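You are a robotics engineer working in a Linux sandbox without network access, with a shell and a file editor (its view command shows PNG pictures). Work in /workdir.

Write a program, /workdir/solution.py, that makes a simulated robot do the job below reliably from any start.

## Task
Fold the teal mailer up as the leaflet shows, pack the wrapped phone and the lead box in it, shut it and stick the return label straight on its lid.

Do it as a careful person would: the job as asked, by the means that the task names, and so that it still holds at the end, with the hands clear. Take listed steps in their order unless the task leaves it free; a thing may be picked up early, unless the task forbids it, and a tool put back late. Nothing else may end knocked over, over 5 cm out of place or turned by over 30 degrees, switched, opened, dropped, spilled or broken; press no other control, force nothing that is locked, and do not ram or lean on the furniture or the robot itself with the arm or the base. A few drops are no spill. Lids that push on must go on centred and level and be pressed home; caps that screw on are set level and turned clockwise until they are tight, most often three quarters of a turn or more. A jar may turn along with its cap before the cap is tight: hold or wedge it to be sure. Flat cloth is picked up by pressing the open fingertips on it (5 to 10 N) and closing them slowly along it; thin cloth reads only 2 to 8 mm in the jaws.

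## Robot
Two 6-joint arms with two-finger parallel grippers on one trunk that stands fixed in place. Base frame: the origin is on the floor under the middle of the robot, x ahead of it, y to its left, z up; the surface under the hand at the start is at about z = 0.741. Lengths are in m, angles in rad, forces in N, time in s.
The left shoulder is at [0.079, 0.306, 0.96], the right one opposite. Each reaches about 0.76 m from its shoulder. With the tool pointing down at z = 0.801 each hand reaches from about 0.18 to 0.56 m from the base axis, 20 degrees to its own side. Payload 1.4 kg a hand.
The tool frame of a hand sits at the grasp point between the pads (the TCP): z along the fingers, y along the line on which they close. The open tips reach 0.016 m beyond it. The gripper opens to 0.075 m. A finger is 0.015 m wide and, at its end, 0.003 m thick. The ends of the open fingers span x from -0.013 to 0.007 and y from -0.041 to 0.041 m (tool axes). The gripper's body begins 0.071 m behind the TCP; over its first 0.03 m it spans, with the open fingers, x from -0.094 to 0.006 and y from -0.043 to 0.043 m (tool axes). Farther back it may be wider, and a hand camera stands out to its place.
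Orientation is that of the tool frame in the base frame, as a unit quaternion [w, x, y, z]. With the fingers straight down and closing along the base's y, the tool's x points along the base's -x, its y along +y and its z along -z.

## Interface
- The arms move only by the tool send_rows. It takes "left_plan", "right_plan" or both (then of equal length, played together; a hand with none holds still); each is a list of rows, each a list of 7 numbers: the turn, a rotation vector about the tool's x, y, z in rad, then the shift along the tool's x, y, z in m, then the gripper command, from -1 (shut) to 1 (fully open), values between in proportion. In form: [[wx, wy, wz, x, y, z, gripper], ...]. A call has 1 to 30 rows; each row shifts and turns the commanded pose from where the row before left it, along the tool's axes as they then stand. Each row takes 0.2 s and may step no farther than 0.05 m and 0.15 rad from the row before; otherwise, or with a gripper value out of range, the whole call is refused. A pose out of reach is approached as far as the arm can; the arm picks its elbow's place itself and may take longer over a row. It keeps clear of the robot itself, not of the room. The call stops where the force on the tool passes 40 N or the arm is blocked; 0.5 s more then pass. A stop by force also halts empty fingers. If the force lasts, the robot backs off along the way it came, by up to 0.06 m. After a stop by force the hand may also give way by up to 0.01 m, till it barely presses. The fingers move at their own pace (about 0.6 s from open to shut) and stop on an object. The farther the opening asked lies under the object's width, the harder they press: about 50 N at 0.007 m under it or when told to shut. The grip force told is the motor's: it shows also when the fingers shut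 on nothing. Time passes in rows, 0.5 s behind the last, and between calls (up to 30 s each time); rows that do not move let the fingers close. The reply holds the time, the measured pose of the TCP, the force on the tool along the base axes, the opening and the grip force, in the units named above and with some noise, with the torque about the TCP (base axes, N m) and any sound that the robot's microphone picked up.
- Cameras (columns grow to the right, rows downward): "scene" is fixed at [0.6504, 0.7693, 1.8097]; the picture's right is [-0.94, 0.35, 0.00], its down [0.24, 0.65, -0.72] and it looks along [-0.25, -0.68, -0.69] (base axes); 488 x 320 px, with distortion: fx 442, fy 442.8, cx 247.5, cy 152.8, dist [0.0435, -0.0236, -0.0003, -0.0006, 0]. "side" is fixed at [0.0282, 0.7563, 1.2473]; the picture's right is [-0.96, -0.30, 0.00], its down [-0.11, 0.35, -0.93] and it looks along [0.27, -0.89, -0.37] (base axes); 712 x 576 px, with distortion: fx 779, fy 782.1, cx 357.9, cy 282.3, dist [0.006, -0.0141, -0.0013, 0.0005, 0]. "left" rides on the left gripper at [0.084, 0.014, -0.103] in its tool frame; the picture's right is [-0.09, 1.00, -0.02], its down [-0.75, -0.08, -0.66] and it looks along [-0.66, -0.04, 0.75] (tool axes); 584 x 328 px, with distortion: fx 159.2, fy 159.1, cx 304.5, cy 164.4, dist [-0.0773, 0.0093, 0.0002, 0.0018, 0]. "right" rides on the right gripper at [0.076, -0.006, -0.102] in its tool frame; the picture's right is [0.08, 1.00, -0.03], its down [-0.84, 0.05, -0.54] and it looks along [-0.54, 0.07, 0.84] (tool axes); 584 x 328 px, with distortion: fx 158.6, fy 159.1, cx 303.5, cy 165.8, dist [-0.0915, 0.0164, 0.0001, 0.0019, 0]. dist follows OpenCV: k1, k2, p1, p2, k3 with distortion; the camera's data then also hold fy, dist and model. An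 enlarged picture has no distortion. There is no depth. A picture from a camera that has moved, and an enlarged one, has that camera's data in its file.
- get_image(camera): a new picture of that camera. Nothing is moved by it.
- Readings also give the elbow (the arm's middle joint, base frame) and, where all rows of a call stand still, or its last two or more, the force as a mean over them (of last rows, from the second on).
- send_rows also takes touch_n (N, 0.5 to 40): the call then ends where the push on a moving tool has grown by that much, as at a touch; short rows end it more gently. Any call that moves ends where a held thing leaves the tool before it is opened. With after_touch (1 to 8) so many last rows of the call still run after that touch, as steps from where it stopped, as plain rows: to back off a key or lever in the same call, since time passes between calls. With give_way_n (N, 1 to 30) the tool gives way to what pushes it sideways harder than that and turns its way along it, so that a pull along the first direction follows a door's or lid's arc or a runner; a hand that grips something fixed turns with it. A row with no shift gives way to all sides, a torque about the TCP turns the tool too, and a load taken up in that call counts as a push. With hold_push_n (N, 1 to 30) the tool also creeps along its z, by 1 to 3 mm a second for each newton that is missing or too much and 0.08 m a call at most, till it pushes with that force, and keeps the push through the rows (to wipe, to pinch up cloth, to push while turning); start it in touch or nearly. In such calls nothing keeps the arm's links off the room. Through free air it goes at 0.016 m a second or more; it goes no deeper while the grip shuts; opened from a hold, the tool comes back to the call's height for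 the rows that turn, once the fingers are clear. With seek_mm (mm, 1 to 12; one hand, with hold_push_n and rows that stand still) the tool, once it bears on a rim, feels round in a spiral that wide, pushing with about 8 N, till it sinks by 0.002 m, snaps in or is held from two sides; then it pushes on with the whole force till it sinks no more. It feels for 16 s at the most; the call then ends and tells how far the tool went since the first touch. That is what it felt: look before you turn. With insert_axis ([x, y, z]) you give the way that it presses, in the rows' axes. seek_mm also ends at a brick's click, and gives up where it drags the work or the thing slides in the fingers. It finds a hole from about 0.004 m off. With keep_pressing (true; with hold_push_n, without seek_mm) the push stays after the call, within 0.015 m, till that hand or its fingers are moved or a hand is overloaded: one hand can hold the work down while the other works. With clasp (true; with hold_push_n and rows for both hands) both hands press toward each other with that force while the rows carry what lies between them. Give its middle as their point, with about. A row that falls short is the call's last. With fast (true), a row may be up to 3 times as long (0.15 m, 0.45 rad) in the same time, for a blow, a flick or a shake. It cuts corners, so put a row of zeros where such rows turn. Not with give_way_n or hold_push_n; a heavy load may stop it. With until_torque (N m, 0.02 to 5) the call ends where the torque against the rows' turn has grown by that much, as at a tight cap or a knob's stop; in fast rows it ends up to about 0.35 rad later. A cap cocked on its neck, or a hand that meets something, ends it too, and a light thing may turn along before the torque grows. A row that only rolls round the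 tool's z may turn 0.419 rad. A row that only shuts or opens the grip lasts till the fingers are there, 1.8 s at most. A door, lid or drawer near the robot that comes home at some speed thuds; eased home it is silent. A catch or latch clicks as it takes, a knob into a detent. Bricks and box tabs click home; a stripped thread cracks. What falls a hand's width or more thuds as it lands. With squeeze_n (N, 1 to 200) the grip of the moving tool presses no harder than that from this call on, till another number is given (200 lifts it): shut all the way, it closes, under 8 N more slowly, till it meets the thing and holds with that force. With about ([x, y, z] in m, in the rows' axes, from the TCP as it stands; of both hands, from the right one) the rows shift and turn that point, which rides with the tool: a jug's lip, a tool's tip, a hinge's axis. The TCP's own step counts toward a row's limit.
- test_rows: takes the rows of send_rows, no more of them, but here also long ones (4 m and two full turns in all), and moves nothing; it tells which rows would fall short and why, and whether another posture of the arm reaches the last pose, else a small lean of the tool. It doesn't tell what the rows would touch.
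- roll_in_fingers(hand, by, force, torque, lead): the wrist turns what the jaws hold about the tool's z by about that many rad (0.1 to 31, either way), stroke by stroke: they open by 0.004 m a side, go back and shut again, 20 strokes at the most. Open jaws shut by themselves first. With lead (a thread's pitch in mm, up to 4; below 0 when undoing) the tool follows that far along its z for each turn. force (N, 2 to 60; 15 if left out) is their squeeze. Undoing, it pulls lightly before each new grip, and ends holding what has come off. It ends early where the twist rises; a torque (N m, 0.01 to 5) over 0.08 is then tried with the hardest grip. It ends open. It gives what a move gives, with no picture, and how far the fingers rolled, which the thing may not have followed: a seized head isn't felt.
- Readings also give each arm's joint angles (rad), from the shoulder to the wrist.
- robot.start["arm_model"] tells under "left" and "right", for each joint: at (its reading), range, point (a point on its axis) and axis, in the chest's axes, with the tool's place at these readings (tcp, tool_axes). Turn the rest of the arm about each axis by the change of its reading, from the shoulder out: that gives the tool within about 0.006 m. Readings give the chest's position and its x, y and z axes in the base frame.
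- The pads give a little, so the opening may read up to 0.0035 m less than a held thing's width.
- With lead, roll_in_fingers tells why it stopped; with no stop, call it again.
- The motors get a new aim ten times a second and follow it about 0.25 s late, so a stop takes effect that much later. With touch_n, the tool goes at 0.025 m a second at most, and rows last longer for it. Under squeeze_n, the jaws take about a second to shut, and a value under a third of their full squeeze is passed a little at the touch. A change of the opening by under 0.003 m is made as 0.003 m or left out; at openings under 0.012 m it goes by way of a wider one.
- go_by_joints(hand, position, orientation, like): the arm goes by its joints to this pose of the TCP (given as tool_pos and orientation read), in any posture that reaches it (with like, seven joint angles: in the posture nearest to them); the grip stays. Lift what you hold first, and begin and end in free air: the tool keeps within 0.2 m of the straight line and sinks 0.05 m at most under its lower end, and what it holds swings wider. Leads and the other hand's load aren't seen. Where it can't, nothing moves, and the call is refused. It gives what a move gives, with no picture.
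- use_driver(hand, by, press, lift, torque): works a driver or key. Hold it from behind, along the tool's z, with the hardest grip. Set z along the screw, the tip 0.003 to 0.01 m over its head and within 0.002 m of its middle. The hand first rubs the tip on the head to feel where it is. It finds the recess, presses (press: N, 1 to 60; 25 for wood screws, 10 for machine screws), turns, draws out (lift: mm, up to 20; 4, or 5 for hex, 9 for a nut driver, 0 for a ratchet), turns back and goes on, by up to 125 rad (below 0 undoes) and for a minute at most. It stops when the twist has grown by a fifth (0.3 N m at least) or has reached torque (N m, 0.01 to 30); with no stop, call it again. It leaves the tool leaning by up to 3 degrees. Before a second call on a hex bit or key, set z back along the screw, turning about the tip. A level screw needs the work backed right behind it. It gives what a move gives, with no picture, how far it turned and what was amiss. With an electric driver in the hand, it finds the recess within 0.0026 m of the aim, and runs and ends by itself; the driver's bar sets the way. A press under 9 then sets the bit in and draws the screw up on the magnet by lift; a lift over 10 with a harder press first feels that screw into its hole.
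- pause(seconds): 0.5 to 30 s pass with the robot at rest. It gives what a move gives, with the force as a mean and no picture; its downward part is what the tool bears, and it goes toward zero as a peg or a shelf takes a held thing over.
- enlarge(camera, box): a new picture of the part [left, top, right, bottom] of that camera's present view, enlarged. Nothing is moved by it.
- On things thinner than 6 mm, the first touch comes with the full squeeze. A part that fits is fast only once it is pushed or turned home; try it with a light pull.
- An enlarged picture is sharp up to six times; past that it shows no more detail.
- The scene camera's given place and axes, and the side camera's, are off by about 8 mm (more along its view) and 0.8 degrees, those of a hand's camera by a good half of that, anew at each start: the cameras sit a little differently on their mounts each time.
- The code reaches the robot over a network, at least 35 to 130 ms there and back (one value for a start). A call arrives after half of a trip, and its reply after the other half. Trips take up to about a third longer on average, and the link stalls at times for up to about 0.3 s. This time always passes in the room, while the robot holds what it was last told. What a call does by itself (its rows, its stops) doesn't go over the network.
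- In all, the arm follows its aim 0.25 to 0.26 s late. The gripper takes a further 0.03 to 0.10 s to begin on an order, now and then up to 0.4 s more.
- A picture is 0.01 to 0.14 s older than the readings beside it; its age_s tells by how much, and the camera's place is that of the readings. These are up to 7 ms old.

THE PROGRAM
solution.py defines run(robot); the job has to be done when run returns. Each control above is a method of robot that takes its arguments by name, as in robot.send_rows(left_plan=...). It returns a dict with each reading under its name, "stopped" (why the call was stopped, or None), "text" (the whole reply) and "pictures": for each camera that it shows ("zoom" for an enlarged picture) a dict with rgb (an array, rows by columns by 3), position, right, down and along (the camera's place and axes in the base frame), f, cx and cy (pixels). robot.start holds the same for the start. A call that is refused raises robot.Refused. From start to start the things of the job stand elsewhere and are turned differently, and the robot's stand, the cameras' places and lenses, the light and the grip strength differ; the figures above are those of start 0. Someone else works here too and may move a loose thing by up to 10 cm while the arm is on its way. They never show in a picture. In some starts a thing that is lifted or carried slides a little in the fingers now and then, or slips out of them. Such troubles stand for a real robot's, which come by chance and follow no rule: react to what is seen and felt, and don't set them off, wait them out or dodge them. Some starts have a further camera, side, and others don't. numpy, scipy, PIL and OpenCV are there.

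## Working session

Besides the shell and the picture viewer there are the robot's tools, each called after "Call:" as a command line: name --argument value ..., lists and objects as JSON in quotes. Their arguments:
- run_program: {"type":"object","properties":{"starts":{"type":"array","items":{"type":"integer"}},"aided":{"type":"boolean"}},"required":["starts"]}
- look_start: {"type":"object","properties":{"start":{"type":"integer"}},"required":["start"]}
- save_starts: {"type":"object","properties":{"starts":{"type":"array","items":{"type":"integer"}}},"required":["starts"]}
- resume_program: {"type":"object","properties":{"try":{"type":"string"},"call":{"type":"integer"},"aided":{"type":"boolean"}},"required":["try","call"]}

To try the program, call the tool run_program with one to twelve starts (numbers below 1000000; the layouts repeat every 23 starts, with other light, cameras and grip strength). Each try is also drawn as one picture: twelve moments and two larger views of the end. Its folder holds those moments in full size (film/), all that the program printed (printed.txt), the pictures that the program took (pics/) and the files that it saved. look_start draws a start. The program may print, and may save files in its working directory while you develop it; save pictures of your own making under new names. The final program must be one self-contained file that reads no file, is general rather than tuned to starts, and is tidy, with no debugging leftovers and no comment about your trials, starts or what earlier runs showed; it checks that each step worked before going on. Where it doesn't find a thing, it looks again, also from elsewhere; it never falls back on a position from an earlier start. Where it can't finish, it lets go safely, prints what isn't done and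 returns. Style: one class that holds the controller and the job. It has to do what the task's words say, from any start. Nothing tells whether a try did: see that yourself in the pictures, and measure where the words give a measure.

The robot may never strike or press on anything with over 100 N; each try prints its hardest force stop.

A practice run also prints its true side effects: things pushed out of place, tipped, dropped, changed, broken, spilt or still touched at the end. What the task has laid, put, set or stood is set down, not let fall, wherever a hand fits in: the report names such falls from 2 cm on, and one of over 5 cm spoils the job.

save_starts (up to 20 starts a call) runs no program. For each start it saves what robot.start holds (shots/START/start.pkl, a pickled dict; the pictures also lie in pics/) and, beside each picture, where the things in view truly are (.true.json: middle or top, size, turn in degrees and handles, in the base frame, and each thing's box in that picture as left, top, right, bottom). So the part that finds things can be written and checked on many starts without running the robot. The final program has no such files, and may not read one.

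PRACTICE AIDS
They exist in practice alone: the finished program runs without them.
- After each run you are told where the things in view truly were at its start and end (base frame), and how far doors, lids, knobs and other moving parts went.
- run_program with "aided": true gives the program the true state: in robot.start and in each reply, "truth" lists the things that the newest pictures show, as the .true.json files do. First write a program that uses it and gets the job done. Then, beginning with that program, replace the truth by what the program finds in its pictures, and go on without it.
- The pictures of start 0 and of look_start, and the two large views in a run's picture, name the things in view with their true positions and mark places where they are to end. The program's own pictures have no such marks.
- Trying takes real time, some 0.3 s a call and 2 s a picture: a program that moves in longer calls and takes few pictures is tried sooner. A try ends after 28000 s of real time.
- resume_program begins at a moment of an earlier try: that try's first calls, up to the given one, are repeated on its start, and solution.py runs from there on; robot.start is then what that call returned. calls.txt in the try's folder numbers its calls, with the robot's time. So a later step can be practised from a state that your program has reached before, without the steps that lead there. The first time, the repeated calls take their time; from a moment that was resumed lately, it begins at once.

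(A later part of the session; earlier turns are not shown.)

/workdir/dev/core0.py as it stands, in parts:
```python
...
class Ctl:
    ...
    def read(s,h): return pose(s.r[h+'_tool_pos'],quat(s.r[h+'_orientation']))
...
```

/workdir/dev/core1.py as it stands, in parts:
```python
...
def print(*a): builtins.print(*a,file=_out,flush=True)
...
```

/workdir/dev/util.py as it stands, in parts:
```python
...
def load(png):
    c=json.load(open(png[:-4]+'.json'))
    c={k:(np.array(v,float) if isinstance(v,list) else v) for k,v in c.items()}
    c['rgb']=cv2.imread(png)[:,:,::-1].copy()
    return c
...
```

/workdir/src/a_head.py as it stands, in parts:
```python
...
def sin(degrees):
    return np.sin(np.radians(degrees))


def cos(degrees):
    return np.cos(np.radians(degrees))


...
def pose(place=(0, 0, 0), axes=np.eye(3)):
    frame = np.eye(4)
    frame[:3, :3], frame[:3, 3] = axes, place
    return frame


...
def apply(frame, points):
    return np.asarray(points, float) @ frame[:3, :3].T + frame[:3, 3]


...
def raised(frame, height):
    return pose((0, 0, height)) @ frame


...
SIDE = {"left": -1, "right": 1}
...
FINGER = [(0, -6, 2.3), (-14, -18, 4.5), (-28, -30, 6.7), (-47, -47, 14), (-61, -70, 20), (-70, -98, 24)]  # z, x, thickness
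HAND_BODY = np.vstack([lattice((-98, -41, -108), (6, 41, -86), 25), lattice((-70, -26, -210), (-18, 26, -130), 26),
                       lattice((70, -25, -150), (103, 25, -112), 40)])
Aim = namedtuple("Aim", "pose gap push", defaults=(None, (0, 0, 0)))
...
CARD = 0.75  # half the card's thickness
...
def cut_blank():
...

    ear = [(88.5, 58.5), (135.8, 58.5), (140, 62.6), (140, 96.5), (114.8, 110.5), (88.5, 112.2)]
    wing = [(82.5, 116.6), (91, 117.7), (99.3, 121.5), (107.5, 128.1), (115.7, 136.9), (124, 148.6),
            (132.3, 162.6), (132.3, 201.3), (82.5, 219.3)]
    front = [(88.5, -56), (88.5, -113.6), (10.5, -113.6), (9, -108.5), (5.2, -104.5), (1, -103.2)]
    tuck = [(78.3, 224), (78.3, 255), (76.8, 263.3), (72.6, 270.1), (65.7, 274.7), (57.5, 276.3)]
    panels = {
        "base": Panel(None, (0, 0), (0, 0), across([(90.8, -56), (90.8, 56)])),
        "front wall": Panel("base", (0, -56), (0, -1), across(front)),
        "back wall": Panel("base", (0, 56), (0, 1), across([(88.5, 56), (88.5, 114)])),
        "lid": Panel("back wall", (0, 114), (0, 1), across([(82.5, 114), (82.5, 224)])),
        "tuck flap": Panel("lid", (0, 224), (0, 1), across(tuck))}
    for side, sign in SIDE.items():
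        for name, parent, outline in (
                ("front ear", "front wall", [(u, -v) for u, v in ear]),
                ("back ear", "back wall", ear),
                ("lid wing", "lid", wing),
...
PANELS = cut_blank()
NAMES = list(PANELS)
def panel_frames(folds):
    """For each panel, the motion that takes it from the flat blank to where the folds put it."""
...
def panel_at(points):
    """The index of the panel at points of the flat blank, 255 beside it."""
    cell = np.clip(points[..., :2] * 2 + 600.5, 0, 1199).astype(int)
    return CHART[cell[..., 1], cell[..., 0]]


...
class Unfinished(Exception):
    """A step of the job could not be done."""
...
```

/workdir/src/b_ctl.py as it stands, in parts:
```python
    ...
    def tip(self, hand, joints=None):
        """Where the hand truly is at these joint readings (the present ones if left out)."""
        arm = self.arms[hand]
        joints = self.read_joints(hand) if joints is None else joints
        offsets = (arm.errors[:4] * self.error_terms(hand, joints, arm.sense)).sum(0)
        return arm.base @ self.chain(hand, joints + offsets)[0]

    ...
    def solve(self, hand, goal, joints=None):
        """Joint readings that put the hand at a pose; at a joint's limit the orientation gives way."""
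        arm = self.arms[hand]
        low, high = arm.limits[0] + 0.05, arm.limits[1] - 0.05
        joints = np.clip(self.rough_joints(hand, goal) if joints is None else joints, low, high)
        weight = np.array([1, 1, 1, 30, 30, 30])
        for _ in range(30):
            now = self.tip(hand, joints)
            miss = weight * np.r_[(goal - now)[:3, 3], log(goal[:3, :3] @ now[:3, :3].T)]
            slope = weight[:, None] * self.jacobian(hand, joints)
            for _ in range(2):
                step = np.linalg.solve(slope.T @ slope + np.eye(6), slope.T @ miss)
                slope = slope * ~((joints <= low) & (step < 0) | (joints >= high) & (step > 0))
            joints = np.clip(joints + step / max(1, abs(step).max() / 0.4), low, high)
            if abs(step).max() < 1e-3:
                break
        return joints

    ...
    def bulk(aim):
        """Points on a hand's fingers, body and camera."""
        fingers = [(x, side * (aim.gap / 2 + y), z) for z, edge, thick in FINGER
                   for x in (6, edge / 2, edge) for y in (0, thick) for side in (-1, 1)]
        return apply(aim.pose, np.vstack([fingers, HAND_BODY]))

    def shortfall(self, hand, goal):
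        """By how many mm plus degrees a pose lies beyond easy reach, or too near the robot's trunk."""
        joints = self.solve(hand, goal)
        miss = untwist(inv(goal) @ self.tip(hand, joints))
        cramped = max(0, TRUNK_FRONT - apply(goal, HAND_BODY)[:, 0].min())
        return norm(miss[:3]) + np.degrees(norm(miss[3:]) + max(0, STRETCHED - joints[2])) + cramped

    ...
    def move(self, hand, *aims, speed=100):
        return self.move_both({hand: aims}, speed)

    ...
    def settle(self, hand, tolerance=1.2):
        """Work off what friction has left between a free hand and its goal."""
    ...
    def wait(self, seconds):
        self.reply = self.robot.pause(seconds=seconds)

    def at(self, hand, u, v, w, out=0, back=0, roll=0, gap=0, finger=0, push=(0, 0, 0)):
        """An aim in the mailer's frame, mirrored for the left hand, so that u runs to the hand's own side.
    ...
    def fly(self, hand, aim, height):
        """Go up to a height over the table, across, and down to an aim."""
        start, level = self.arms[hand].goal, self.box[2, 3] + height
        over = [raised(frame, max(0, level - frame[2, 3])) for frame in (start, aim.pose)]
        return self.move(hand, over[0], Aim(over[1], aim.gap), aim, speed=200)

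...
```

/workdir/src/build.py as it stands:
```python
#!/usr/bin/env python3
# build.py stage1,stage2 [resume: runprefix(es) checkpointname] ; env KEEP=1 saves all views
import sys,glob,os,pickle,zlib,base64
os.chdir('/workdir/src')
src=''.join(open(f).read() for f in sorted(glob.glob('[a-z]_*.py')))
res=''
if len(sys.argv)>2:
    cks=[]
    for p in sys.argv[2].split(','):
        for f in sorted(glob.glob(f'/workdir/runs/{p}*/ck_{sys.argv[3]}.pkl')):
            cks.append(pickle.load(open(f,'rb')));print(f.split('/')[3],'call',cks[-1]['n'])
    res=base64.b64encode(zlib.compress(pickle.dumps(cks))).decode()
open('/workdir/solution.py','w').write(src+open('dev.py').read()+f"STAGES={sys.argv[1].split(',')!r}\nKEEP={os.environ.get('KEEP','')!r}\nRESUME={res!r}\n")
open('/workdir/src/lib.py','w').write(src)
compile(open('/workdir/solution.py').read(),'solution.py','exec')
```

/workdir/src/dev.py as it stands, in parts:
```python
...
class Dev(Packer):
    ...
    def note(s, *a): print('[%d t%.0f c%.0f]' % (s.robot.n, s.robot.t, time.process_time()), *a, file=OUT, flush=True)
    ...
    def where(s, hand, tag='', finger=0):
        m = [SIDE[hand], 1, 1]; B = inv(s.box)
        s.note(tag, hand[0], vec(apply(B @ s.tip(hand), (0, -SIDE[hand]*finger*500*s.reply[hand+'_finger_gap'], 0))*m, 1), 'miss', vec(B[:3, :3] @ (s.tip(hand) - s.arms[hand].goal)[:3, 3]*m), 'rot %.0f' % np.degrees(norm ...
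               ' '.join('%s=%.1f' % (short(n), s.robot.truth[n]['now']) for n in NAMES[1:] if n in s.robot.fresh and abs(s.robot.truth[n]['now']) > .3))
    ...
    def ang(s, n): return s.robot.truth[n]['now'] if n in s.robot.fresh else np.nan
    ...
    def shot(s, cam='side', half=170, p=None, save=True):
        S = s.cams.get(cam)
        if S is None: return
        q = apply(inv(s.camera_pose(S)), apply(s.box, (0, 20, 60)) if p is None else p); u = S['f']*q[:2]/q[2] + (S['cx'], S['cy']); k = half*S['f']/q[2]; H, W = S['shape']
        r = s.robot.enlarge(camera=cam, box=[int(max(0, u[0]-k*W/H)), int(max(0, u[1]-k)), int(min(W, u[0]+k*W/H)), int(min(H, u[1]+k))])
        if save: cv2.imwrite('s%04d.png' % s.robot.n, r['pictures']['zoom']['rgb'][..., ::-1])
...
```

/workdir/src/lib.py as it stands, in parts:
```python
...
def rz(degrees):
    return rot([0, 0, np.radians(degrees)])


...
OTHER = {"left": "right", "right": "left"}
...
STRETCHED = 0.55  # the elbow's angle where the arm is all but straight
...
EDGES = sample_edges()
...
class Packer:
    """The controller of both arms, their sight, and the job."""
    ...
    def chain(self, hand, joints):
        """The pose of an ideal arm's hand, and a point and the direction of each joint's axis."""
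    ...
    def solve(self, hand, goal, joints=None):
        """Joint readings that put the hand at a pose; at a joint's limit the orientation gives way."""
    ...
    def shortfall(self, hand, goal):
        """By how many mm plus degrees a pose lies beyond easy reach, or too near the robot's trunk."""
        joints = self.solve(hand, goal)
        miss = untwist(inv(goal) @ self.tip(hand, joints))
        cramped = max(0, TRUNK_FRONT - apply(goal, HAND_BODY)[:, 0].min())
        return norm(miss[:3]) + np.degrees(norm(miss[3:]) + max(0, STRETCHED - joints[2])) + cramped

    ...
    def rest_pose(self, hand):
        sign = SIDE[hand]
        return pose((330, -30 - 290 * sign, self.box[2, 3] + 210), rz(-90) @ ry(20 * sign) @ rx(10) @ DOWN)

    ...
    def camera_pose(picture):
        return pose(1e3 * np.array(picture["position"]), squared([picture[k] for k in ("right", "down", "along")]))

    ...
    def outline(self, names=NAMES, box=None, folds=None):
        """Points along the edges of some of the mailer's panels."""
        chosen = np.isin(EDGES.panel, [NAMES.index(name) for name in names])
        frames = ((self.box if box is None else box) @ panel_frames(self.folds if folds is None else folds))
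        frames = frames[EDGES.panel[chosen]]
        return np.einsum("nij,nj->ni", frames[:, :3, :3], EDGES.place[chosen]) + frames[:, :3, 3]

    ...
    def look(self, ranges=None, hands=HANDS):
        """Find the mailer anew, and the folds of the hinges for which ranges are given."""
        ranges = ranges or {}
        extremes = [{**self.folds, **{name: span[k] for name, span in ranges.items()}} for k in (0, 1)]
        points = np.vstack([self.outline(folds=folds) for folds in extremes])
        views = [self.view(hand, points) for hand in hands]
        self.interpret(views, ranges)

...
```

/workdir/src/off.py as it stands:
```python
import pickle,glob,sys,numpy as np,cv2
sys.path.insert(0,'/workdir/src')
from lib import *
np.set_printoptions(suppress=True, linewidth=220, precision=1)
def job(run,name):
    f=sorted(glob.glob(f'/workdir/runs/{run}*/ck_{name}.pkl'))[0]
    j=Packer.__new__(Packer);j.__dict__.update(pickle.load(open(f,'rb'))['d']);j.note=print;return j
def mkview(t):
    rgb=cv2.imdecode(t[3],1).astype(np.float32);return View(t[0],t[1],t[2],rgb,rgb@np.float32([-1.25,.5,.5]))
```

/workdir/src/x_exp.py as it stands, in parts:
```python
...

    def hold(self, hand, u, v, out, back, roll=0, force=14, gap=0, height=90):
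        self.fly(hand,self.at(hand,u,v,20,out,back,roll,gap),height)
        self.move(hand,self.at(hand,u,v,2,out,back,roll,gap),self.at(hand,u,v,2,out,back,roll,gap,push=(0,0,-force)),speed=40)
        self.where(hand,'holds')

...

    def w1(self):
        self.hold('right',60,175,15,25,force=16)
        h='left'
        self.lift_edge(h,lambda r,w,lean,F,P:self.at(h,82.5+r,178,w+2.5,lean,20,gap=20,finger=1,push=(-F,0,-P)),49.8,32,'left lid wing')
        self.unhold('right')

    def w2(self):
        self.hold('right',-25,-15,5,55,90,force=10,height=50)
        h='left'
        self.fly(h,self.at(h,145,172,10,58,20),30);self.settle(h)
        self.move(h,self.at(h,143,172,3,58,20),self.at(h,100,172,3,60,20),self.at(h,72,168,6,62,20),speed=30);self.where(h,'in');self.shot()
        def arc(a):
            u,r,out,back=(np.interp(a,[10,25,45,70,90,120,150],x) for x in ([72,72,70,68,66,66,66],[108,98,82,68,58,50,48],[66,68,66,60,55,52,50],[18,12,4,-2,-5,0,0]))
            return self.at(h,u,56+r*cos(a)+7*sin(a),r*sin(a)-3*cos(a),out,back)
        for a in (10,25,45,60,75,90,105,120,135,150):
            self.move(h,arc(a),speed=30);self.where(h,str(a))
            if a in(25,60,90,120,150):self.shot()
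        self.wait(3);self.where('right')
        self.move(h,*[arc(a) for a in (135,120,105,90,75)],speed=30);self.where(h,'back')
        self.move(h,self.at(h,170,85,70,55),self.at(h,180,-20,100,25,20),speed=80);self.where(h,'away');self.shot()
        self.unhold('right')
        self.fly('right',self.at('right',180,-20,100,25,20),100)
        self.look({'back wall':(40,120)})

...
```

```bash
cd /workdir/src; python3 - <<'E'
s=open('a_head.py').read()
s=s.replace('''HAND_BODY = np''','''FINGER = np.array([(x, y, z) for z in np.arange(0, -71, -3.5)
                   for edge, thick in [[np.interp(-z, -np.array(FINGER)[:, 0], np.array(FINGER)[:, k]) for k in (1, 2)]]
                   for x in np.linspace(edge, 6, 2 - int(edge / 10)) for y in (0, thick)])
HAND_BODY = np''')
open('a_head.py','w').write(s)
s=open('b_ctl.py').read()
a=s.index('        fingers = [(x, side');b=s.index('    def shortfall')
s=s[:a]+'''        finger = FINGER + (0, aim.gap / 2, 0)
        return apply(aim.pose, np.vstack([finger, finger * (1, -1, 1), HAND_BODY]))

'''+s[b:]
open('b_ctl.py','w').write(s)
E
cat > e_fold.py <<'E'

    # ------------------------------------------------------------ folding

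    def hold(self, hand, u, v, out, back, roll=0, force=14, height=90):
        """Press the card onto the table with shut fingers."""
        spot = self.at(hand, u, v, 2, out, back, roll).pose
        self.fly(hand, Aim(raised(spot, 20), 0), height)
        self.move(hand, spot, Aim(spot, 0, (0, 0, -force)), speed=40)

    def let_go(self, hand):
        spot = self.arms[hand].goal
        self.move(hand, spot, raised(spot, 20), speed=60)

    def bite(self, hand, name, along, tilt, angle, push=6):
        """Turn a flat panel up by its edge, which sticks to a pad that was seated on the table; False if it slipped."""
        axis = int(name == "front wall")
        hinge, radius = abs(PANELS[name].hinge[axis]), np.ptp(PANELS[name].outline, axis=0)[axis]

        def pad(turn, beyond, above=0, force=0, press=0):
            reach, lean = hinge + (radius + beyond) * cos(turn), 8 - 0.6 * turn
            height, down = radius * sin(turn) + 6 * sin(tilt) + above, force * sin(turn) + press
            if axis:
                return self.at(hand, along, -reach, height, tilt, lean, 90, 20, -1, (0, force * cos(turn), -down))
            return self.at(hand, reach, along, height, lean, tilt, 0, 20, 1, (-force * cos(turn), 0, -down))

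        self.fly(hand, pad(0, 6, 10), 40)
        self.settle(hand)
        self.move(hand, pad(0, 6, -1.5), pad(0, -3, -1.5), pad(0, -3, -1.5, 2), pad(0, -3, -1.5, 4, 1), speed=18)
        self.where(hand, 'touch', 1 - 2 * axis)
        self.move(hand, pad(0, -3, -1.5, 4, 18), pad(0, -3, -1.5, push, 18))
        self.move(hand, *[pad(turn, -3, 0, push) for turn in np.linspace(0, angle, 7)], speed=15)
        stuck = norm((self.tip(hand) - self.arms[hand].goal)[:3, 3]) < 22
        self.shot(half=50, p=self.tip(hand)[:3, 3], save=False);self.where(hand, 'lifted', 1 - 2 * axis)
        self.move(hand, pad(angle, -3, 0, push / 2), pad(angle, 0), pad(angle / 2, 14, 5), speed=40)
        return stuck

    def against(self, hand, name, angle, spot, lean, face=-1):
        """An aim that lays the shut fingers on a panel's outer (-1) or inner face, were it folded by an angle."""
        index = NAMES.index(name)
        frame = self.box @ panel_frames({**self.folds, name: angle})[index]
        touch = pose(apply(frame, (SIDE[hand] * spot[0], spot[1], 0)), self.at(hand, 0, 0, 0, *lean).pose[:3, :3])
        points = apply(inv(frame), self.bulk(Aim(touch, 0))[:2 * len(FINGER)])
        depth = CARD + (-face * points[panel_at(points) == index, 2]).max()
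        return Aim(pose(face * depth * frame[:3, 2]) @ touch, 0)

    def crease(self, hand, name, finger, start, target, turn):
        """Fold a panel over farther and farther, till it springs back no more than to a target."""
        for _ in range(5):
            self.move(hand, *[finger(angle) for angle in np.linspace(start, turn, 8)], speed=50)
            self.wait(1)
            self.shot();self.where(hand, 'over %.0f' % turn)
            start = target - 30
            self.move(hand, *[finger(angle) for angle in np.linspace(turn, start, 7)[1:]], speed=50)
            self.look({name: (start - 10, 130)})
            if self.folds[name] > target - 3:
                return
            turn = min(turn + 2 + 1.2 * (target - self.folds[name]), 190)
        raise Unfinished(f"the {name} does not stay folded")

    def raise_back_wall(self):
        hand = "left"
        self.hold("right", -25, -15, 5, 55, 90, 10, 50)
        self.fly(hand, self.at(hand, 145, 172, 10, 58, 20), 30)
        self.settle(hand)
        path = [(143, 172, 3, 58, 20), (100, 172, 3, 60, 20), (70, 168, 7, 62, 20), (66, 163, 18, 66, 18),
                (64, 148, 42, 68, 12), (62, 119, 60, 66, 4), (62, 86, 63, 60, -2), (62, 63, 58, 55, -5),
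                (62, 37, 48, 52, 0), (62, 63, 52, 55, -5), (66, 92, 38, 58, -5)]
        self.move(hand, *[self.at(hand, *point) for point in path], speed=40)
        self.shot();self.where(hand, 'up')
        self.crease(hand, "back wall", lambda a: self.against(hand, "back wall", a, (66, 101), (55, -5, 0)), 70, 90, 158)
        self.move(hand, self.at(hand, 170, 90, 70, 55), self.at(hand, 190, -20, 100, 25, 20))
        self.let_go("right")

    def raise_front_wall(self):
        hand = "left"
        self.hold("right", -10, 18, 40, 15, 90, 18, 50)
        self.note(self.bite(hand, "front wall", 60, 15, 40, 7))
        path = [(60, -123, 12, 30, 18, 90), (60, -121, 5, 30, 18, 90), (60, -109, 10, 32, 18, 90),
                (60, -99, 23, 35, 18, 90), (60, -81, 38, 40, 15, 90)]
        self.move(hand, *[self.at(hand, *point) for point in path], speed=30)
        self.shot();self.where(hand, 'up')
        self.crease(hand, "front wall", lambda a: self.against(hand, "front wall", a, (62, -100), (40, 15, 90)), 70, 90, 158)
        self.move(hand, self.at(hand, 80, -90, 70, 30, 10, 90))
        self.let_go("right")
E
python3 - <<'E'
s=open('x_exp.py').read()
a=s.index('    def hold(');b=s.index('    def c1')
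s=s[:a]+'''    def w1(self):
        self.hold('right',60,175,15,25,force=16)
        self.note(self.bite('left','left lid wing',178,20,36))
        self.let_go('right');self.folds['left lid wing']=20

'''+s[b:]
open('x_exp.py','w').write(s)
E
./build.py w1,raise_back_wall,raise_front_wall 031_start14 d1
```

```text
031_start14 call 100
```

Call:
resume_program --try "031_start14" --call 100 --aided true

```text
start 14: the program ran to its end; ended at 181 s after 21 calls; force stops 0; side effects: mailer is still touched; picture: runs/038_start14/film.png
truly, at the start (base frame, m): teal mailer middle [0.36, -0.04, 0.737], turned -100.0 degrees; wrapped phone middle [0.601, 0.161, 0.744], turned -140.0 degrees; teal mailer inside top [0.364, -0.041, 0.738], turned -100.0 degrees; lead box middle [0.392, 0.243, 0.745], turned -154.0 degrees; return label middle [0.521, -0.296, 0.811], turned -110.0 degrees; teal mailer left front ear middle [0.297, 0.085, 0.737], turned to -0.0 degrees (shut 90.0, open 0.0); teal mailer right outer wall middle [0.339, -0.159, 0.737], turned to -0.0 degrees (shut 90.0, open 0.0); teal mailer right front ear middle [0.258, -0.137, 0.737], turned to -0.0 degrees (shut 90.0, open 0.0); teal mailer left wall top middle [0.386, 0.109, 0.737], turned to 0.0 degrees (shut 90.0, open 0.0); teal mailer right wall top middle [0.334, -0.189, 0.737], turned to 0.0 degrees (shut 90.0, open 0.0); teal mailer left outer wall middle [0.381, 0.078, 0.737], turned to -0.0 degrees (shut 90.0, open 0.0); teal mailer left inner wall middle [0.391, 0.139, 0.737], turned to 0.0 degrees (shut 90.0, open 0.0); teal mailer front wall middle [0.277, -0.026, 0.737], turned to 0.0 degrees (shut 90.0, open 0.0); teal mailer right inner wall middle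 [0.329, -0.22, 0.737], turned to 0.0 degrees (shut 90.0, open 0.0); teal mailer right back ear middle [0.423, -0.166, 0.737], turned to 0.0 degrees (shut 90.0, open 0.0); teal mailer back wall middle [0.444, -0.055, 0.737], turned to -0.0 degrees (shut 90.0, open 0.0)
truly, at the end (base frame, m): teal mailer middle [0.388, -0.028, 0.737], turned -93.0 degrees; wrapped phone middle [0.4, 0.327, 0.744], turned 90.0 degrees; teal mailer inside top [0.392, -0.028, 0.738], turned -93.0 degrees; lead box middle [0.299, 0.332, 0.745], turned 89.0 degrees; return label middle [0.521, -0.296, 0.811], turned -110.0 degrees; teal mailer left lid wing middle [0.563, 0.067, 0.738], turned to 2.6 degrees (shut 90.0, open 0.0); teal mailer front wall middle [0.303, -0.023, 0.737], turned to 0.0 degrees (shut 90.0, open 0.0); teal mailer left back ear middle [0.477, 0.081, 0.737], turned to 0.0 degrees (shut 90.0, open 0.0); teal mailer left outer wall middle [0.394, 0.092, 0.737], turned to 0.0 degrees (shut 90.0, open 0.0); teal mailer left front ear middle [0.31, 0.089, 0.737], turned to 0.0 degrees (shut 90.0, open 0.0); teal mailer back wall middle [0.473, -0.032, 0.737], turned to -0.0 degrees (shut 90.0, open 0.0); teal mailer left wall top middle [0.396, 0.123, 0.737], turned to 0.1 degrees (shut 90.0, open 0.0); teal mailer right outer wall middle [0.382, -0.148, 0.737], turned to 0.0 degrees (shut 90.0, open 0.0); teal mailer right front ear middle [0.299, -0.136, 0.737], turned to 0.0 degrees (shut 90.0, open 0.0); teal mailer left inner wall middle [0.397, 0.154, 0.737], turned to -0.0 degrees (shut 90.0, open 0.0); teal mailer lid middle [0.556, -0.037, 0.737], turned to 0.0 degrees (shut 90.0, open 0.0)
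truly, parts that move: teal mailer left front ear turns from 90 (shut) to 0 (open) degrees: -0 at the start, -0 to -0 on the way, 0 at the end; teal mailer right outer wall turns from 90 (shut) to 0 (open) degrees: -0 at the start, -0 to -0 on the way, 0 at the end; teal mailer right front ear turns from 90 (shut) to 0 (open) degrees: -0 at the start, -0 to -0 on the way, 0 at the end; teal mailer left wall top turns from 90 (shut) to 0 (open) degrees: 0 at the start, 0 to 0.1 on the way, 0.1 at the end; teal mailer right wall top turns from 90 (shut) to 0 (open) degrees: 0 at the start, 0 to 0.1 on the way, 0.1 at the end; teal mailer left outer wall turns from 90 (shut) to 0 (open) degrees: -0 at the start, -0 to -0 on the way, 0 at the end; teal mailer left inner wall turns from 90 (shut) to 0 (open) degrees: 0 at the start, 0 to 0 on the way, -0 at the end; teal mailer front wall turns from 90 (shut) to 0 (open) degrees: 0 at the start, 0 to 0 on the way, 0 at the end
```

```bash
cd /workdir; dev/L
```

```text
# 038_start14
[108 t156 c0] touch l (129.0,177.4,1.6) miss (-0,-1,1) rot 0 F (6,-7,2) gap 20.3
[111 t162 c1] lifted l (94.4,151.4,6.9) miss (-26,-27,-24) rot 5 F (-3,6,-1) gap 20.0 lW=2.6
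[112 t164 c1] False
[114 t167 c1] == checkpoint w1 call 114
[121 t181 c1] FAILED Unfinished("a place is out of the left arm's reach") [('raise_back_wall', 963), ('move', 381), ('move_both', 1056), ('move_both', 390), ('track', 415)]
```

View /workdir/view/a.png

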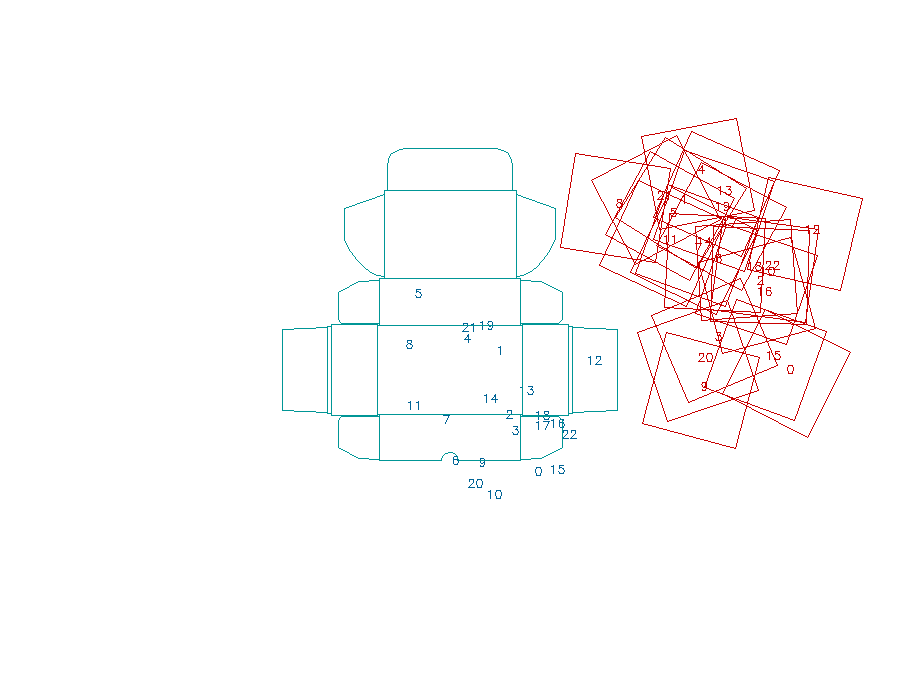

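```bash
cd /workdir/src; cat >> off.py <<'E'
G=np.array(list(product(np.arange(-208,210,6.),np.arange(-112,280,6.),[0])));G=np.vstack([G[panel_at(G)<255],EDGES.place-0.6*EDGES.outward]);GP=panel_at(G);G,GP=G[GP<255],GP[GP<255]
def skin(j,folds=None):
    f=(j.box@panel_frames(folds or j.folds))[GP];return np.einsum('nij,nj->ni',f[:,:3,:3],G)+f[:,:3,3]
def sbox(p,lo,hi):
    b=abs(p-np.add(lo,hi)/2)-np.subtract(hi,lo)/2;return norm(np.maximum(b,0),axis=1)+np.minimum(b.max(1),0)
def sdf(T,gap,pts):
    p=apply(inv(T),pts);d=-p[:,2];Z=[0,14,28,47,61,70,86]
    e=np.interp(d,Z,[-6,-18,-30,-47,-70,-98,-98]);t=np.minimum(np.interp(d,Z,[2.3,4.5,6.7,14,20,24,24]),max(43-gap/2,12));y=abs(p[:,1])-gap/2
    b=np.c_[np.maximum(p[:,0]-6,(e-p[:,0])*.72),np.maximum(-y if gap>1 else -9,(y-t)*.97),np.maximum(-d,d-86)]
    cyl=np.c_[norm(p[:,:2]-(-44,0),axis=1)-32,abs(d-160)-55]
    S=lambda b:norm(np.maximum(b,0),axis=1)+np.minimum(b.max(1),0)
    return dict(fin=S(b),body=np.minimum(sbox(p,(-98,-43,-108),(6,43,-86)),S(cyl)),cam=np.minimum(sbox(p,(70,-25,-150),(103,25,-112)),sbox(p,(-20,-6,-140),(75,6,-125))))
def short(n): return ''.join(w[0] for w in n.split()) if 'wing' not in n else n[0]+'W'
def rate(j,hand,aim,folds=None,lim=8):
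    """short text of what is tight at an aim"""
    out=[];gap=aim.gap or 0
    s=j.shortfall(hand,aim.pose)
    if s>.6: out.append('REACH%.0f'%s)
    B=j.bulk(Aim(aim.pose,gap));h=B[2*len(FINGER):,2].min()-j.box[2,3]
    if h<lim: out.append('table%.0f'%h)
    for k,d in sdf(aim.pose,gap,skin(j,folds)).items():
        for i,n in enumerate(NAMES):
            m=d[GP==i].min()
            if m<(lim if k!='fin' else lim/2): out.append('%s/%s%.0f'%(k[0],short(n),m))
    o=j.arms[OTHER[hand]];m=min(d.min() for d in sdf(o.goal,o.gap,B).values())
    if m<20: out.append('OTHER%.0f'%m)
    seg=lambda h,q:np.vstack([np.linspace(a,b,12) for P in [j.chain(h,q)[1]] for a,b in zip(P[2:],P[3:])])
    m=norm(seg(hand,j.solve(hand,aim.pose))[:,None]-seg(OTHER[hand],j.solve(OTHER[hand],o.goal)),axis=2).min()
    if m<110: out.append('ARMS%.0f'%m)
    return ' '.join(out)
class Dry(Packer):
    def read_joints(s,h): return s.arms[h].joints
    def send(s,p): return True
    def wait(s,t): pass
    def limit_squeeze(s,*a): pass
    def shot(s,*a,**k): pass
    def where(s,*a,**k): pass
    snap=report=things=where
    def opening(s,h): return s.arms[h].gap
    def look(s,ranges=None,*a,**k):
        for n in ranges or {}: s.folds[n]=90
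    def against(s,hand,name,angle,*a,**k):
        r=Packer.against(s,hand,name,angle,*a,**k);s.memo[r.pose.tobytes()]={name:angle};return r
    def track(s,hand,aim,count):
        m=s.memo.get(aim.pose.tobytes(),{})
        r=rate(s,hand,Aim(aim.pose,s.arms[hand].gap if aim.gap is None else aim.gap),{**s.folds,**m})
        if r and r!=s.last: print(' ',hand[0],(apply(inv(s.box),aim.pose[:3,3])*(SIDE[hand],1,1)).round().astype(int),*[round(x) for x in m.values()],r)
        s.last=r
        try: return Packer.track(s,hand,aim,count)
        except Unfinished: s.arms[hand].goal=aim.pose;s.arms[hand].joints=s.solve(hand,aim.pose);print('  UNREACHABLE');return []
def dry(run,name,X=400,Y=0,yaw=-90,**folds):
    j=job(run,name);j.__class__=Dry;j.memo={};j.last='';j.box=pose((X,Y,j.box[2,3]),rz(yaw))
    for n in NAMES: j.folds[n]=folds.get(short(n),0)
    for h,a in j.arms.items(): a.goal=j.rest_pose(h);a.joints=j.solve(h,a.goal);a.push=np.zeros(3)
    return j
E
python3 - <<'E'
s=open('e_fold.py').read()
a=s.index('    def bite(');b=s.index('    def against')
s=s[:a]+'''    def bite(self, hand, name, along, tilt, angle, push=6):
        """Turn a flat panel up by its edge, which sticks to a pad that was seated on the table; the angle reached."""
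        axis = int(name == "front wall")
        hinge, radius = abs(PANELS[name].hinge[axis]), np.ptp(PANELS[name].outline, axis=0)[axis]

        def pad(turn, beyond, above=0, force=0, press=0):
            reach, lean = hinge + radius * cos(turn) + beyond, 8 - 0.4 * turn
            height = radius * sin(turn) + 6 * sin(tilt) + above
            if axis:
                return self.at(hand, along, -reach, height, tilt, lean, 90, 20, -1, (0, force, -press))
            return self.at(hand, reach, along, height, lean, tilt, 0, 20, 1, (-force, 0, -press))

        self.fly(hand, pad(0, 6, 10), 40)
        self.settle(hand)
        self.move(hand, pad(0, 6, -1.5), pad(0, -3, -1.5), pad(0, -3, -1.5, 2), pad(0, -3, -1.5, 4, 1), speed=18)
        self.where(hand, 'touch', 1 - 2 * axis)
        self.move(hand, pad(0, -3, -1.5, 4, 18), pad(0, -3, -1.5, push, 18))
        self.move(hand, pad(0, -3, 0, push))
        seat, turn, reached = self.tip(hand)[2, 3], 0, 0
        log=[]
        while turn < angle + 10 and reached < angle - 3:
            turn += np.clip((angle - reached) / 3, 2, 8)
            self.move(hand, pad(turn, -3, 0, push), speed=15)
            rise = np.degrees(np.arcsin(np.clip((self.tip(hand)[2, 3] - seat) / (radius - 4), 0, 1)))
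            self.shot(half=30, p=self.tip(hand)[:3, 3], save=False);log.append('%.0f:%.0f(%.0f) %.0f'%(turn,rise,self.ang(name),norm((self.tip(hand) - pad(rise, -3).pose)[:2, 3])))
            if norm((self.tip(hand) - pad(rise, -3).pose)[:2, 3]) > 12:
                break
            reached = rise
        self.note(*log)
        self.move(hand, pad(turn, -3, 0, push / 2), pad(turn, 0), pad(turn / 2, 14, 8), speed=40)
        return reached

'''+s[b:]
open('e_fold.py','w').write(s)
E
./build.py w1; ../dev/T <<'E'
j=dry('031_start14','d1',405,-30)
j.w1();j.raise_back_wall();print('front');j.raise_front_wall()
E
```

```text
  r [ 60 175   2] f/l0
  l [128 178   2] f/lW2
  l [119 178   2] f/lW-0
  l [119 178   3] f/lW1Traceback (most recent call last):
  File "/workdir/src/tmp0.py", line 3, in <module>
    j.w1();j.raise_back_wall();print('front');j.raise_front_wall()
    ~~~~^^
  File "/workdir/src/lib.py", line 1008, in w1
    self.note(self.bite('left','left lid wing',178,20,36))
              ~~~~~~~~~^^^^^^^^^^^^^^^^^^^^^^^^^^^^^^^^^^
  File "/workdir/src/lib.py", line 933, in bite
    self.shot(half=30, p=self.tip(hand)[:3, 3], save=False);log.append('%.0f:%.0f(%.0f) %.0f'%(turn,rise,self.ang(name),norm((self.tip(hand) - pad(rise, -3).pose)[:2, 3])))
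                                                                                                         ^^^^^^^^
AttributeError: 'Dry' object has no attribute 'ang'
```

```bash
cd /workdir/src; sed -i 's/^    snap=report=things=where/    snap=report=things=where\n    def ang(s,n): return 0/' off.py; ../dev/T <<'E'
j=dry('031_start14','d1',405,-30)
j.raise_back_wall();print('front');j.bite=lambda *a:0;j.raise_front_wall()
E
```

```text
  r [-25 -15   2] f/b0
  l [100 172   3] table7 f/lW1
  l [ 70 168   7] table8
  l [66 81 39] 70 f/bw1 f/l-0 f/lbe2 f/lW-8 b/lW-11
  l [66 69 44] 83 f/bw1 f/l1 f/lbe2 f/lW-0 b/lW-2
  l [66 59 45] 95 f/bw1 f/l3 f/lbe4
  l [66 49 45] 108 f/bw2
  l [66 35 40] 125 f/bw1
  l [66 48 45] 109 f/bw2
  l [66 61 45] 93 f/bw1 f/l3 f/lbe3 f/lW4
  l [66 75 42] 76 f/bw1 f/l0 f/lbe2 f/lW-5 b/lW-9
  l [66 90 33] 60 f/bw1 f/l1 f/lbe2 f/lW-9 b/lW-11
  r [-25 -15   2] f/b0
front
  r [-10  18   2] f/b-0
0
  l [ 62 -77  39] 70 f/fw1
  l [ 62 -55  44] 95 f/fw1 OTHER17
  l [ 62 -46  43] 108 f/fw1 OTHER16
  l [ 62 -38  40] 120 f/fw2 OTHER12
  l [ 62 -30  35] 133 f/fw2 OTHER8
  l [ 62 -22  29] 145 f/fw2 OTHER6
  l [ 62 -17  21] 158 f/fw2 OTHER2
  l [ 62 -24  31] 142 f/fw2 OTHER7
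  l [ 62 -34  39] 125 f/fw2 OTHER11
  l [ 62 -45  43] 109 f/fw2 OTHER16
  l [ 62 -57  44] 93 f/fw1 OTHER18
  l [ 62 -72  41] 76 f/fw1
  l [ 62 -86  34] 60 f/fw0
  r [-10  18   2] f/b-0
```

```bash
cd /workdir/src; ../dev/T <<'E'
j=dry('031_start14','d1',394,-30,-93.2)
q=None
for p in [(145, 172, 10, 58, 20),(143, 172, 3, 58, 20), (100, 172, 3, 60, 20), (70, 168, 7, 62, 20), (66, 163, 18, 66, 18),
                (64, 148, 42, 68, 12), (62, 119, 60, 66, 4), (62, 86, 63, 60, -2), (62, 63, 58, 55, -5),
                (62, 37, 48, 52, 0), (62, 63, 52, 55, -5), (66, 92, 38, 58, -5)]:
    T=j.at('left',*p).pose;q=j.solve('left',T,q);print(p,np.degrees(q).round(),(j.tip('left',q)-T)[:3,3].round(),np.degrees(j.solve('left',T)).round())
E
```

```text
(145, 172, 10, 58, 20) [ 3. 68. 74.  4. 36. 25.] [-0. -0. -0.] [ 3. 68. 74.  4. 36. 25.]
(143, 172, 3, 58, 20) [ 4. 69. 74.  3. 36. 26.] [ 0.  0. -0.] [ 4. 69. 74.  3. 36. 26.]
(100, 172, 3, 60, 20) [ 8. 70. 75. -5. 37. 34.] [-0. -0. -0.] [ 8. 70. 75. -5. 37. 34.]
(70, 168, 7, 62, 20) [ 11.  70.  77. -11.  38.  39.] [-0. -0. -0.] [ 11.  70.  77. -11.  38.  39.]
(66, 163, 18, 66, 18) [ 11.  70.  77. -13.  34.  42.] [ 0.  0. -0.] [ 11.  70.  77. -13.  34.  42.]
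(64, 148, 42, 68, 12) [11. 68. 74. -3. 28. 37.] [-0. -0.  0.] [11. 68. 74. -3. 28. 37.]
(62, 119, 60, 66, 4) [11. 66. 69. 19. 25. 24.] [-0. -0. -0.] [11. 66. 69. 19. 25. 24.]
(62, 86, 63, 60, -2) [13. 64. 67. 37. 29. 13.] [-0. -0.  0.] [13. 64. 67. 37. 29. 13.]
(62, 63, 58, 55, -5) [15. 62. 69. 42. 33. 10.] [ 0.  0. -0.] [15. 62. 69. 42. 33. 10.]
(62, 37, 48, 52, 0) [16. 52. 90. 23. 38. 17.] [-0. -0.  0.] [16. 52. 90. 23. 38. 17.]
(62, 63, 52, 55, -5) [15. 63. 69. 41. 33. 10.] [-0. -0. -0.] [15. 63. 69. 41. 33. 10.]
(66, 92, 38, 58, -5) [13. 73. 54. 48. 30.  7.] [-0. -0. -0.] [13. 73. 54. 48. 30.  7.]
```

```bash
cd /workdir/src; tail -3 ../runs/038_start14/lag.txt; ../dev/T <<'E'
j=job('038_start14','w1');j.__class__=Dry;j.memo={};j.last=''
print(np.degrees(j.arms['left'].joints))
j.fly('left', j.at('left', 145, 172, 10, 58, 20), 30);print(np.degrees(j.arms['left'].joints))
E
```

```text
1 0.0 1.091 0.7955 2.0428 -0.2586 2.3514 -0.5949 1.098 0.798 2.047 -0.246 2.346 -0.588 1.0 1.0 -0.2 -1.0 1.0 -0.42 0.0 9.19 3.3 0.79 -0.32 0.02
1 10.0 1.0915 0.8632 2.0294 -0.3132 2.3517 -0.5903 1.101 0.871 2.019 -0.305 2.358 -0.585 1.0 1.0 -1.0 -1.0 1.0 1.0 0.0 9.34 3.07 0.8 -0.32 0.02
-1 0.0 0.0546 1.7374 0.0849 1.1267 0.5279 0.1231 0.052 1.573 0.403 0.965 0.534 0.115 -1.0 1.0 -1.0 -1.0 -1.0 0.2 0.0 13.35 5.21 0.36 0.44 -0.02
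[22.5 88.2  4.9 73.3 97.4 14. ]
[ 3.1 99.5  4.9 64.6 30.2  7.1]
```

```bash
cd /workdir/src; python3 - <<'E'
s=open('b_ctl.py').read()
s=s.replace("""        joints = np.clip(self.rough_joints""","""        low[2] = 0.7 * STRETCHED
        joints = np.clip(self.rough_joints""")
open('b_ctl.py','w').write(s)
s=open('e_fold.py').read()
s=s.replace("""        self.fly(hand, pad(0, 6, 10), 40)
""","""        while tilt < 35 and self.shortfall(hand, pad(angle, -15).pose) > 0.5:
            tilt += 3
        self.fly(hand, pad(0, 6, 10), 40)
""").replace("self.note(*log)","self.note(tilt,*log)")
s=s.replace('self.hold("right", -10, 18, 40, 15, 90, 18, 50)','self.hold("right", 5, 18, 40, 15, 90, 18, 50)').replace('(62, -100), (40, 15, 90)','(66, -100), (40, 15, 90)')
s=s.replace('''(66, 101), (55, -5, 0))''','''(68, 101), (60, -5, 0))''')
open('e_fold.py','w').write(s)
s=open('x_exp.py').read()
s=s.replace("'left lid wing',178,20,36","'left lid wing',174,0,34")
open('x_exp.py','w').write(s)
E
./build.py w1,raise_back_wall,raise_front_wall 031_start14 d1
```

```text
031_start14 call 100
```

Call:
resume_program --try "031_start14" --call 100 --aided true

```text
start 14: the program ran to its end; ended at 235 s after 56 calls; force stops 0; side effects: mailer is still touched; picture: runs/039_start14/film.png
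truly, at the start (base frame, m): teal mailer middle [0.36, -0.04, 0.737], turned -100.0 degrees; wrapped phone middle [0.601, 0.161, 0.744], turned -140.0 degrees; teal mailer inside top [0.364, -0.041, 0.738], turned -100.0 degrees; lead box middle [0.392, 0.243, 0.745], turned -154.0 degrees; return label middle [0.521, -0.296, 0.811], turned -110.0 degrees; teal mailer left front ear middle [0.297, 0.085, 0.737], turned to -0.0 degrees (shut 90.0, open 0.0); teal mailer right outer wall middle [0.339, -0.159, 0.737], turned to -0.0 degrees (shut 90.0, open 0.0); teal mailer right front ear middle [0.258, -0.137, 0.737], turned to -0.0 degrees (shut 90.0, open 0.0); teal mailer left wall top middle [0.386, 0.109, 0.737], turned to 0.0 degrees (shut 90.0, open 0.0); teal mailer right wall top middle [0.334, -0.189, 0.737], turned to 0.0 degrees (shut 90.0, open 0.0); teal mailer left outer wall middle [0.381, 0.078, 0.737], turned to -0.0 degrees (shut 90.0, open 0.0); teal mailer left inner wall middle [0.391, 0.139, 0.737], turned to 0.0 degrees (shut 90.0, open 0.0); teal mailer front wall middle [0.277, -0.026, 0.737], turned to 0.0 degrees (shut 90.0, open 0.0); teal mailer right inner wall middle [0.329, -0.22, 0.737], turned to 0.0 degrees (shut 90.0, open 0.0); teal mailer right back ear middle [0.423, -0.166, 0.737], turned to 0.0 degrees (shut 90.0, open 0.0); teal mailer back wall middle [0.444, -0.055, 0.737], turned to -0.0 degrees (shut 90.0, open 0.0)
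truly, at the end (base frame, m): teal mailer middle [0.386, -0.03, 0.737], turned -96.0 degrees; wrapped phone middle [0.4, 0.327, 0.744], turned 90.0 degrees; teal mailer inside top [0.39, -0.031, 0.738], turned -96.0 degrees; lead box middle [0.299, 0.332, 0.745], turned 89.0 degrees; return label middle [0.521, -0.296, 0.811], turned -110.0 degrees; teal mailer left back ear middle [0.458, 0.076, 0.764], turned to -2.4 degrees (shut 90.0, open 0.0); teal mailer front wall middle [0.302, -0.022, 0.737], turned to 0.0 degrees (shut 90.0, open 0.0); teal mailer left lid wing middle [0.459, 0.066, 0.851], turned to 14.4 degrees (shut 90.0, open 0.0); teal mailer back wall middle [0.445, -0.037, 0.766], turned to 84.4 degrees (shut 90.0, open 0.0); teal mailer left outer wall middle [0.399, 0.089, 0.737], turned to -0.0 degrees (shut 90.0, open 0.0); teal mailer left front ear middle [0.315, 0.091, 0.737], turned to 0.0 degrees (shut 90.0, open 0.0); teal mailer lid middle [0.453, -0.037, 0.849], turned to -0.1 degrees (shut 90.0, open 0.0); teal mailer left wall top middle [0.402, 0.12, 0.737], turned to 0.1 degrees (shut 90.0, open 0.0); teal mailer left inner wall middle [0.405, 0.151, 0.737], turned to -0.0 degrees (shut 90.0, open 0.0); teal mailer right outer wall middle [0.374, -0.15, 0.737], turned to -0.0 degrees (shut 90.0, open 0.0); teal mailer right front ear middle [0.292, -0.134, 0.737], turned to 0.0 degrees (shut 90.0, open 0.0)
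truly, parts that move: teal mailer left front ear turns from 90 (shut) to 0 (open) degrees: -0 at the start, -0 to -0 on the way, 0 at the end; teal mailer right outer wall turns from 90 (shut) to 0 (open) degrees: -0 at the start, -0 to -0 on the way, -0 at the end; teal mailer right front ear turns from 90 (shut) to 0 (open) degrees: -0 at the start, -0 to -0 on the way, 0 at the end; teal mailer left wall top turns from 90 (shut) to 0 (open) degrees: 0 at the start, 0 to 0.1 on the way, 0.1 at the end; teal mailer right wall top turns from 90 (shut) to 0 (open) degrees: 0 at the start, 0 to 0.1 on the way, 0.1 at the end; teal mailer left outer wall turns from 90 (shut) to 0 (open) degrees: -0 at the start, -0 to -0 on the way, -0 at the end; teal mailer left inner wall turns from 90 (shut) to 0 (open) degrees: 0 at the start, 0 to 0 on the way, -0 at the end; teal mailer front wall turns from 90 (shut) to 0 (open) degrees: 0 at the start, 0 to 0 on the way, 0 at the end
```

```bash
cd /workdir; dev/L
```

```text
# 039_start14
[108 t155 c1] touch l (129.4,174.5,2.7) miss (-0,1,2) rot 0 F (6,-6,2) gap 20.3
[116 t163 c1] 24 8:7(7) 1 16:23(23) 1 20:32(30) 2
[117 t165 c1] 31.6454102247466
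[119 t168 c1] == checkpoint w1 call 119
[126 t189 c1] up l (67.2,92.7,39.2) miss (1,1,1) rot 1 F (-2,-7,2) gap 0.0 bw=66.1 l=0.4 lW=20.3
[129 t195 c1] over 158 l (70.7,31.9,29.0) miss (3,16,8) rot 3 F (2,2,3) gap 0.0 bw=140.5 lbe=-5.7 lW=19.8
[132 t198 c1] look 212 0.52 [390. -32.] -95.7 err [-1.  1.] 0.3 tilt 0 bw=74(73) lW=19(20)
[135 t204 c1] over 180 l (65.5,28.7,26.3) miss (-2,18,23) rot 5 F (3,3,6) gap 0.0 bw=145.6 l=-4.7 lbe=-15.0 lW=11.4
[138 t207 c2] look 230 0.57 [394. -32.] -96.0 err [3. 0.] 0.0 tilt 0 bw=83(82) lbe=0(-3) lW=16(14)
[141 t213 c2] over 190 l (64.3,28.9,24.7) miss (-4,18,29) rot 4 F (2,1,8) gap 0.0 bw=144.7 l=-3.5 lbe=-13.7 lW=12.8
[144 t217 c2] look 226 0.56 [393. -32.] -96.0 err [2. 1.] -0.0 tilt 0 bw=84(84) lbe=0(-2) lW=16(14)
[147 t222 c2] over 190 l (64.0,27.7,25.3) miss (-4,17,29) rot 4 F (2,0,8) gap 0.0 bw=144.8 l=-3.7 lbe=-13.6 lW=12.5
[150 t226 c2] look 224 0.56 [393. -32.] -96.0 err [2. 1.] -0.0 tilt 0 bw=85(84) lbe=0(-2) lW=17(14)
[153 t232 c2] over 190 l (64.2,28.3,24.5) miss (-4,17,28) rot 4 F (2,-2,9) gap 0.0 bw=144.8 l=-3.6 lbe=-13.0 lW=12.6
[156 t235 c2] look 217 0.54 [394. -32.] -96.0 err [3. 0.] 0.0 tilt 0 bw=85(84) lbe=0(-2) lW=16(14)
[156 t235 c2] FAILED Unfinished('the back wall does not stay folded') [('raise_back_wall', 977), ('crease', 965)]
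```

View /workdir/view/a.png

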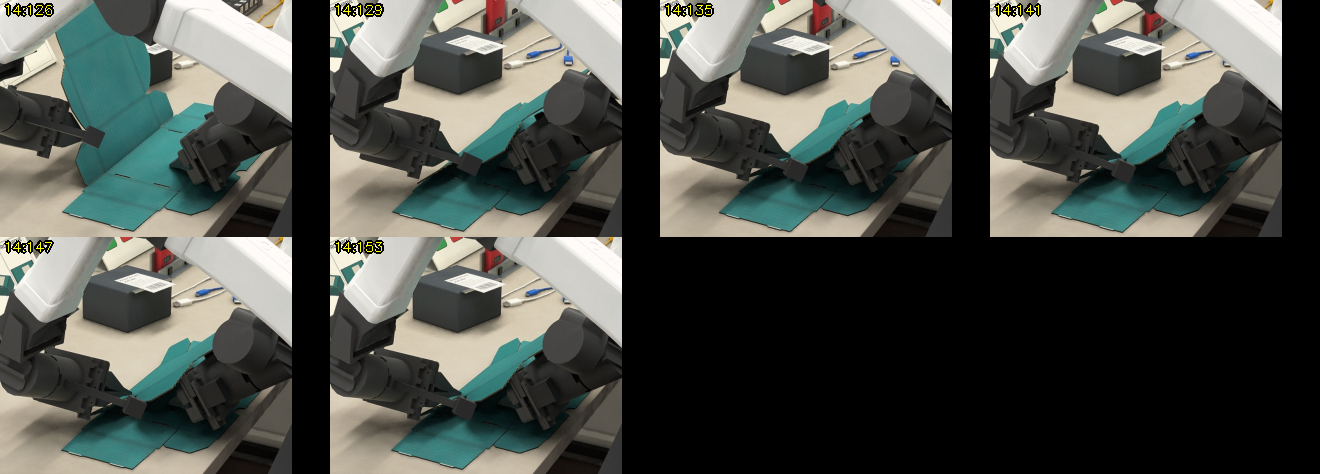

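```bash
cd /workdir; dev/T <<'E'
import json
tiles=[]
for s in (0,6,9,10,15,20,3,22,17,16,7,2):
    S=pickle.load(open(f'/workdir/shots/{s}/start.pkl','rb'));T={}
    for f in glob.glob(f'/workdir/shots/{s}/**/*.true.json',recursive=True):
        d=json.load(open(f)); d=d if isinstance(d,list) else d.get('things',d.get('truth'))
        for t in d: T[t['name']]=t
    z=1e3*T['teal mailer']['centre'][2]
    c=S['pictures']['scene'];P=Packer.camera_pose(c)
    xs=np.arange(850,100,-3.);ys=np.arange(400,-500,-3.)
    g=np.dstack([np.repeat(xs[:,None],len(ys),1),np.repeat(ys[None],len(xs),0),np.full((len(xs),len(ys)),z)])
    q=apply(inv(P),g);u=np.float32(c['f']*q[...,:2]/q[...,2:]+(c['cx'],c['cy']))
    im=cv2.remap(c['rgb'][...,::-1].copy(),u,None,cv2.INTER_CUBIC)
    for x in (300,400,500,600,700): r=int((850-x)/3);im[r,::3]=(0,0,255);cv2.putText(im,str(x),(0,r),0,.35,(0,0,255))
    im[::3,133]=(0,0,255);cv2.putText(im,str(s),(260,20),0,.6,(0,255,255),2);tiles.append(im)
cv2.imwrite('/workdir/view/a.png',np.vstack([np.hstack(tiles[i:i+4]) for i in (0,4,8)]))
E
```

```text
(no output)
```

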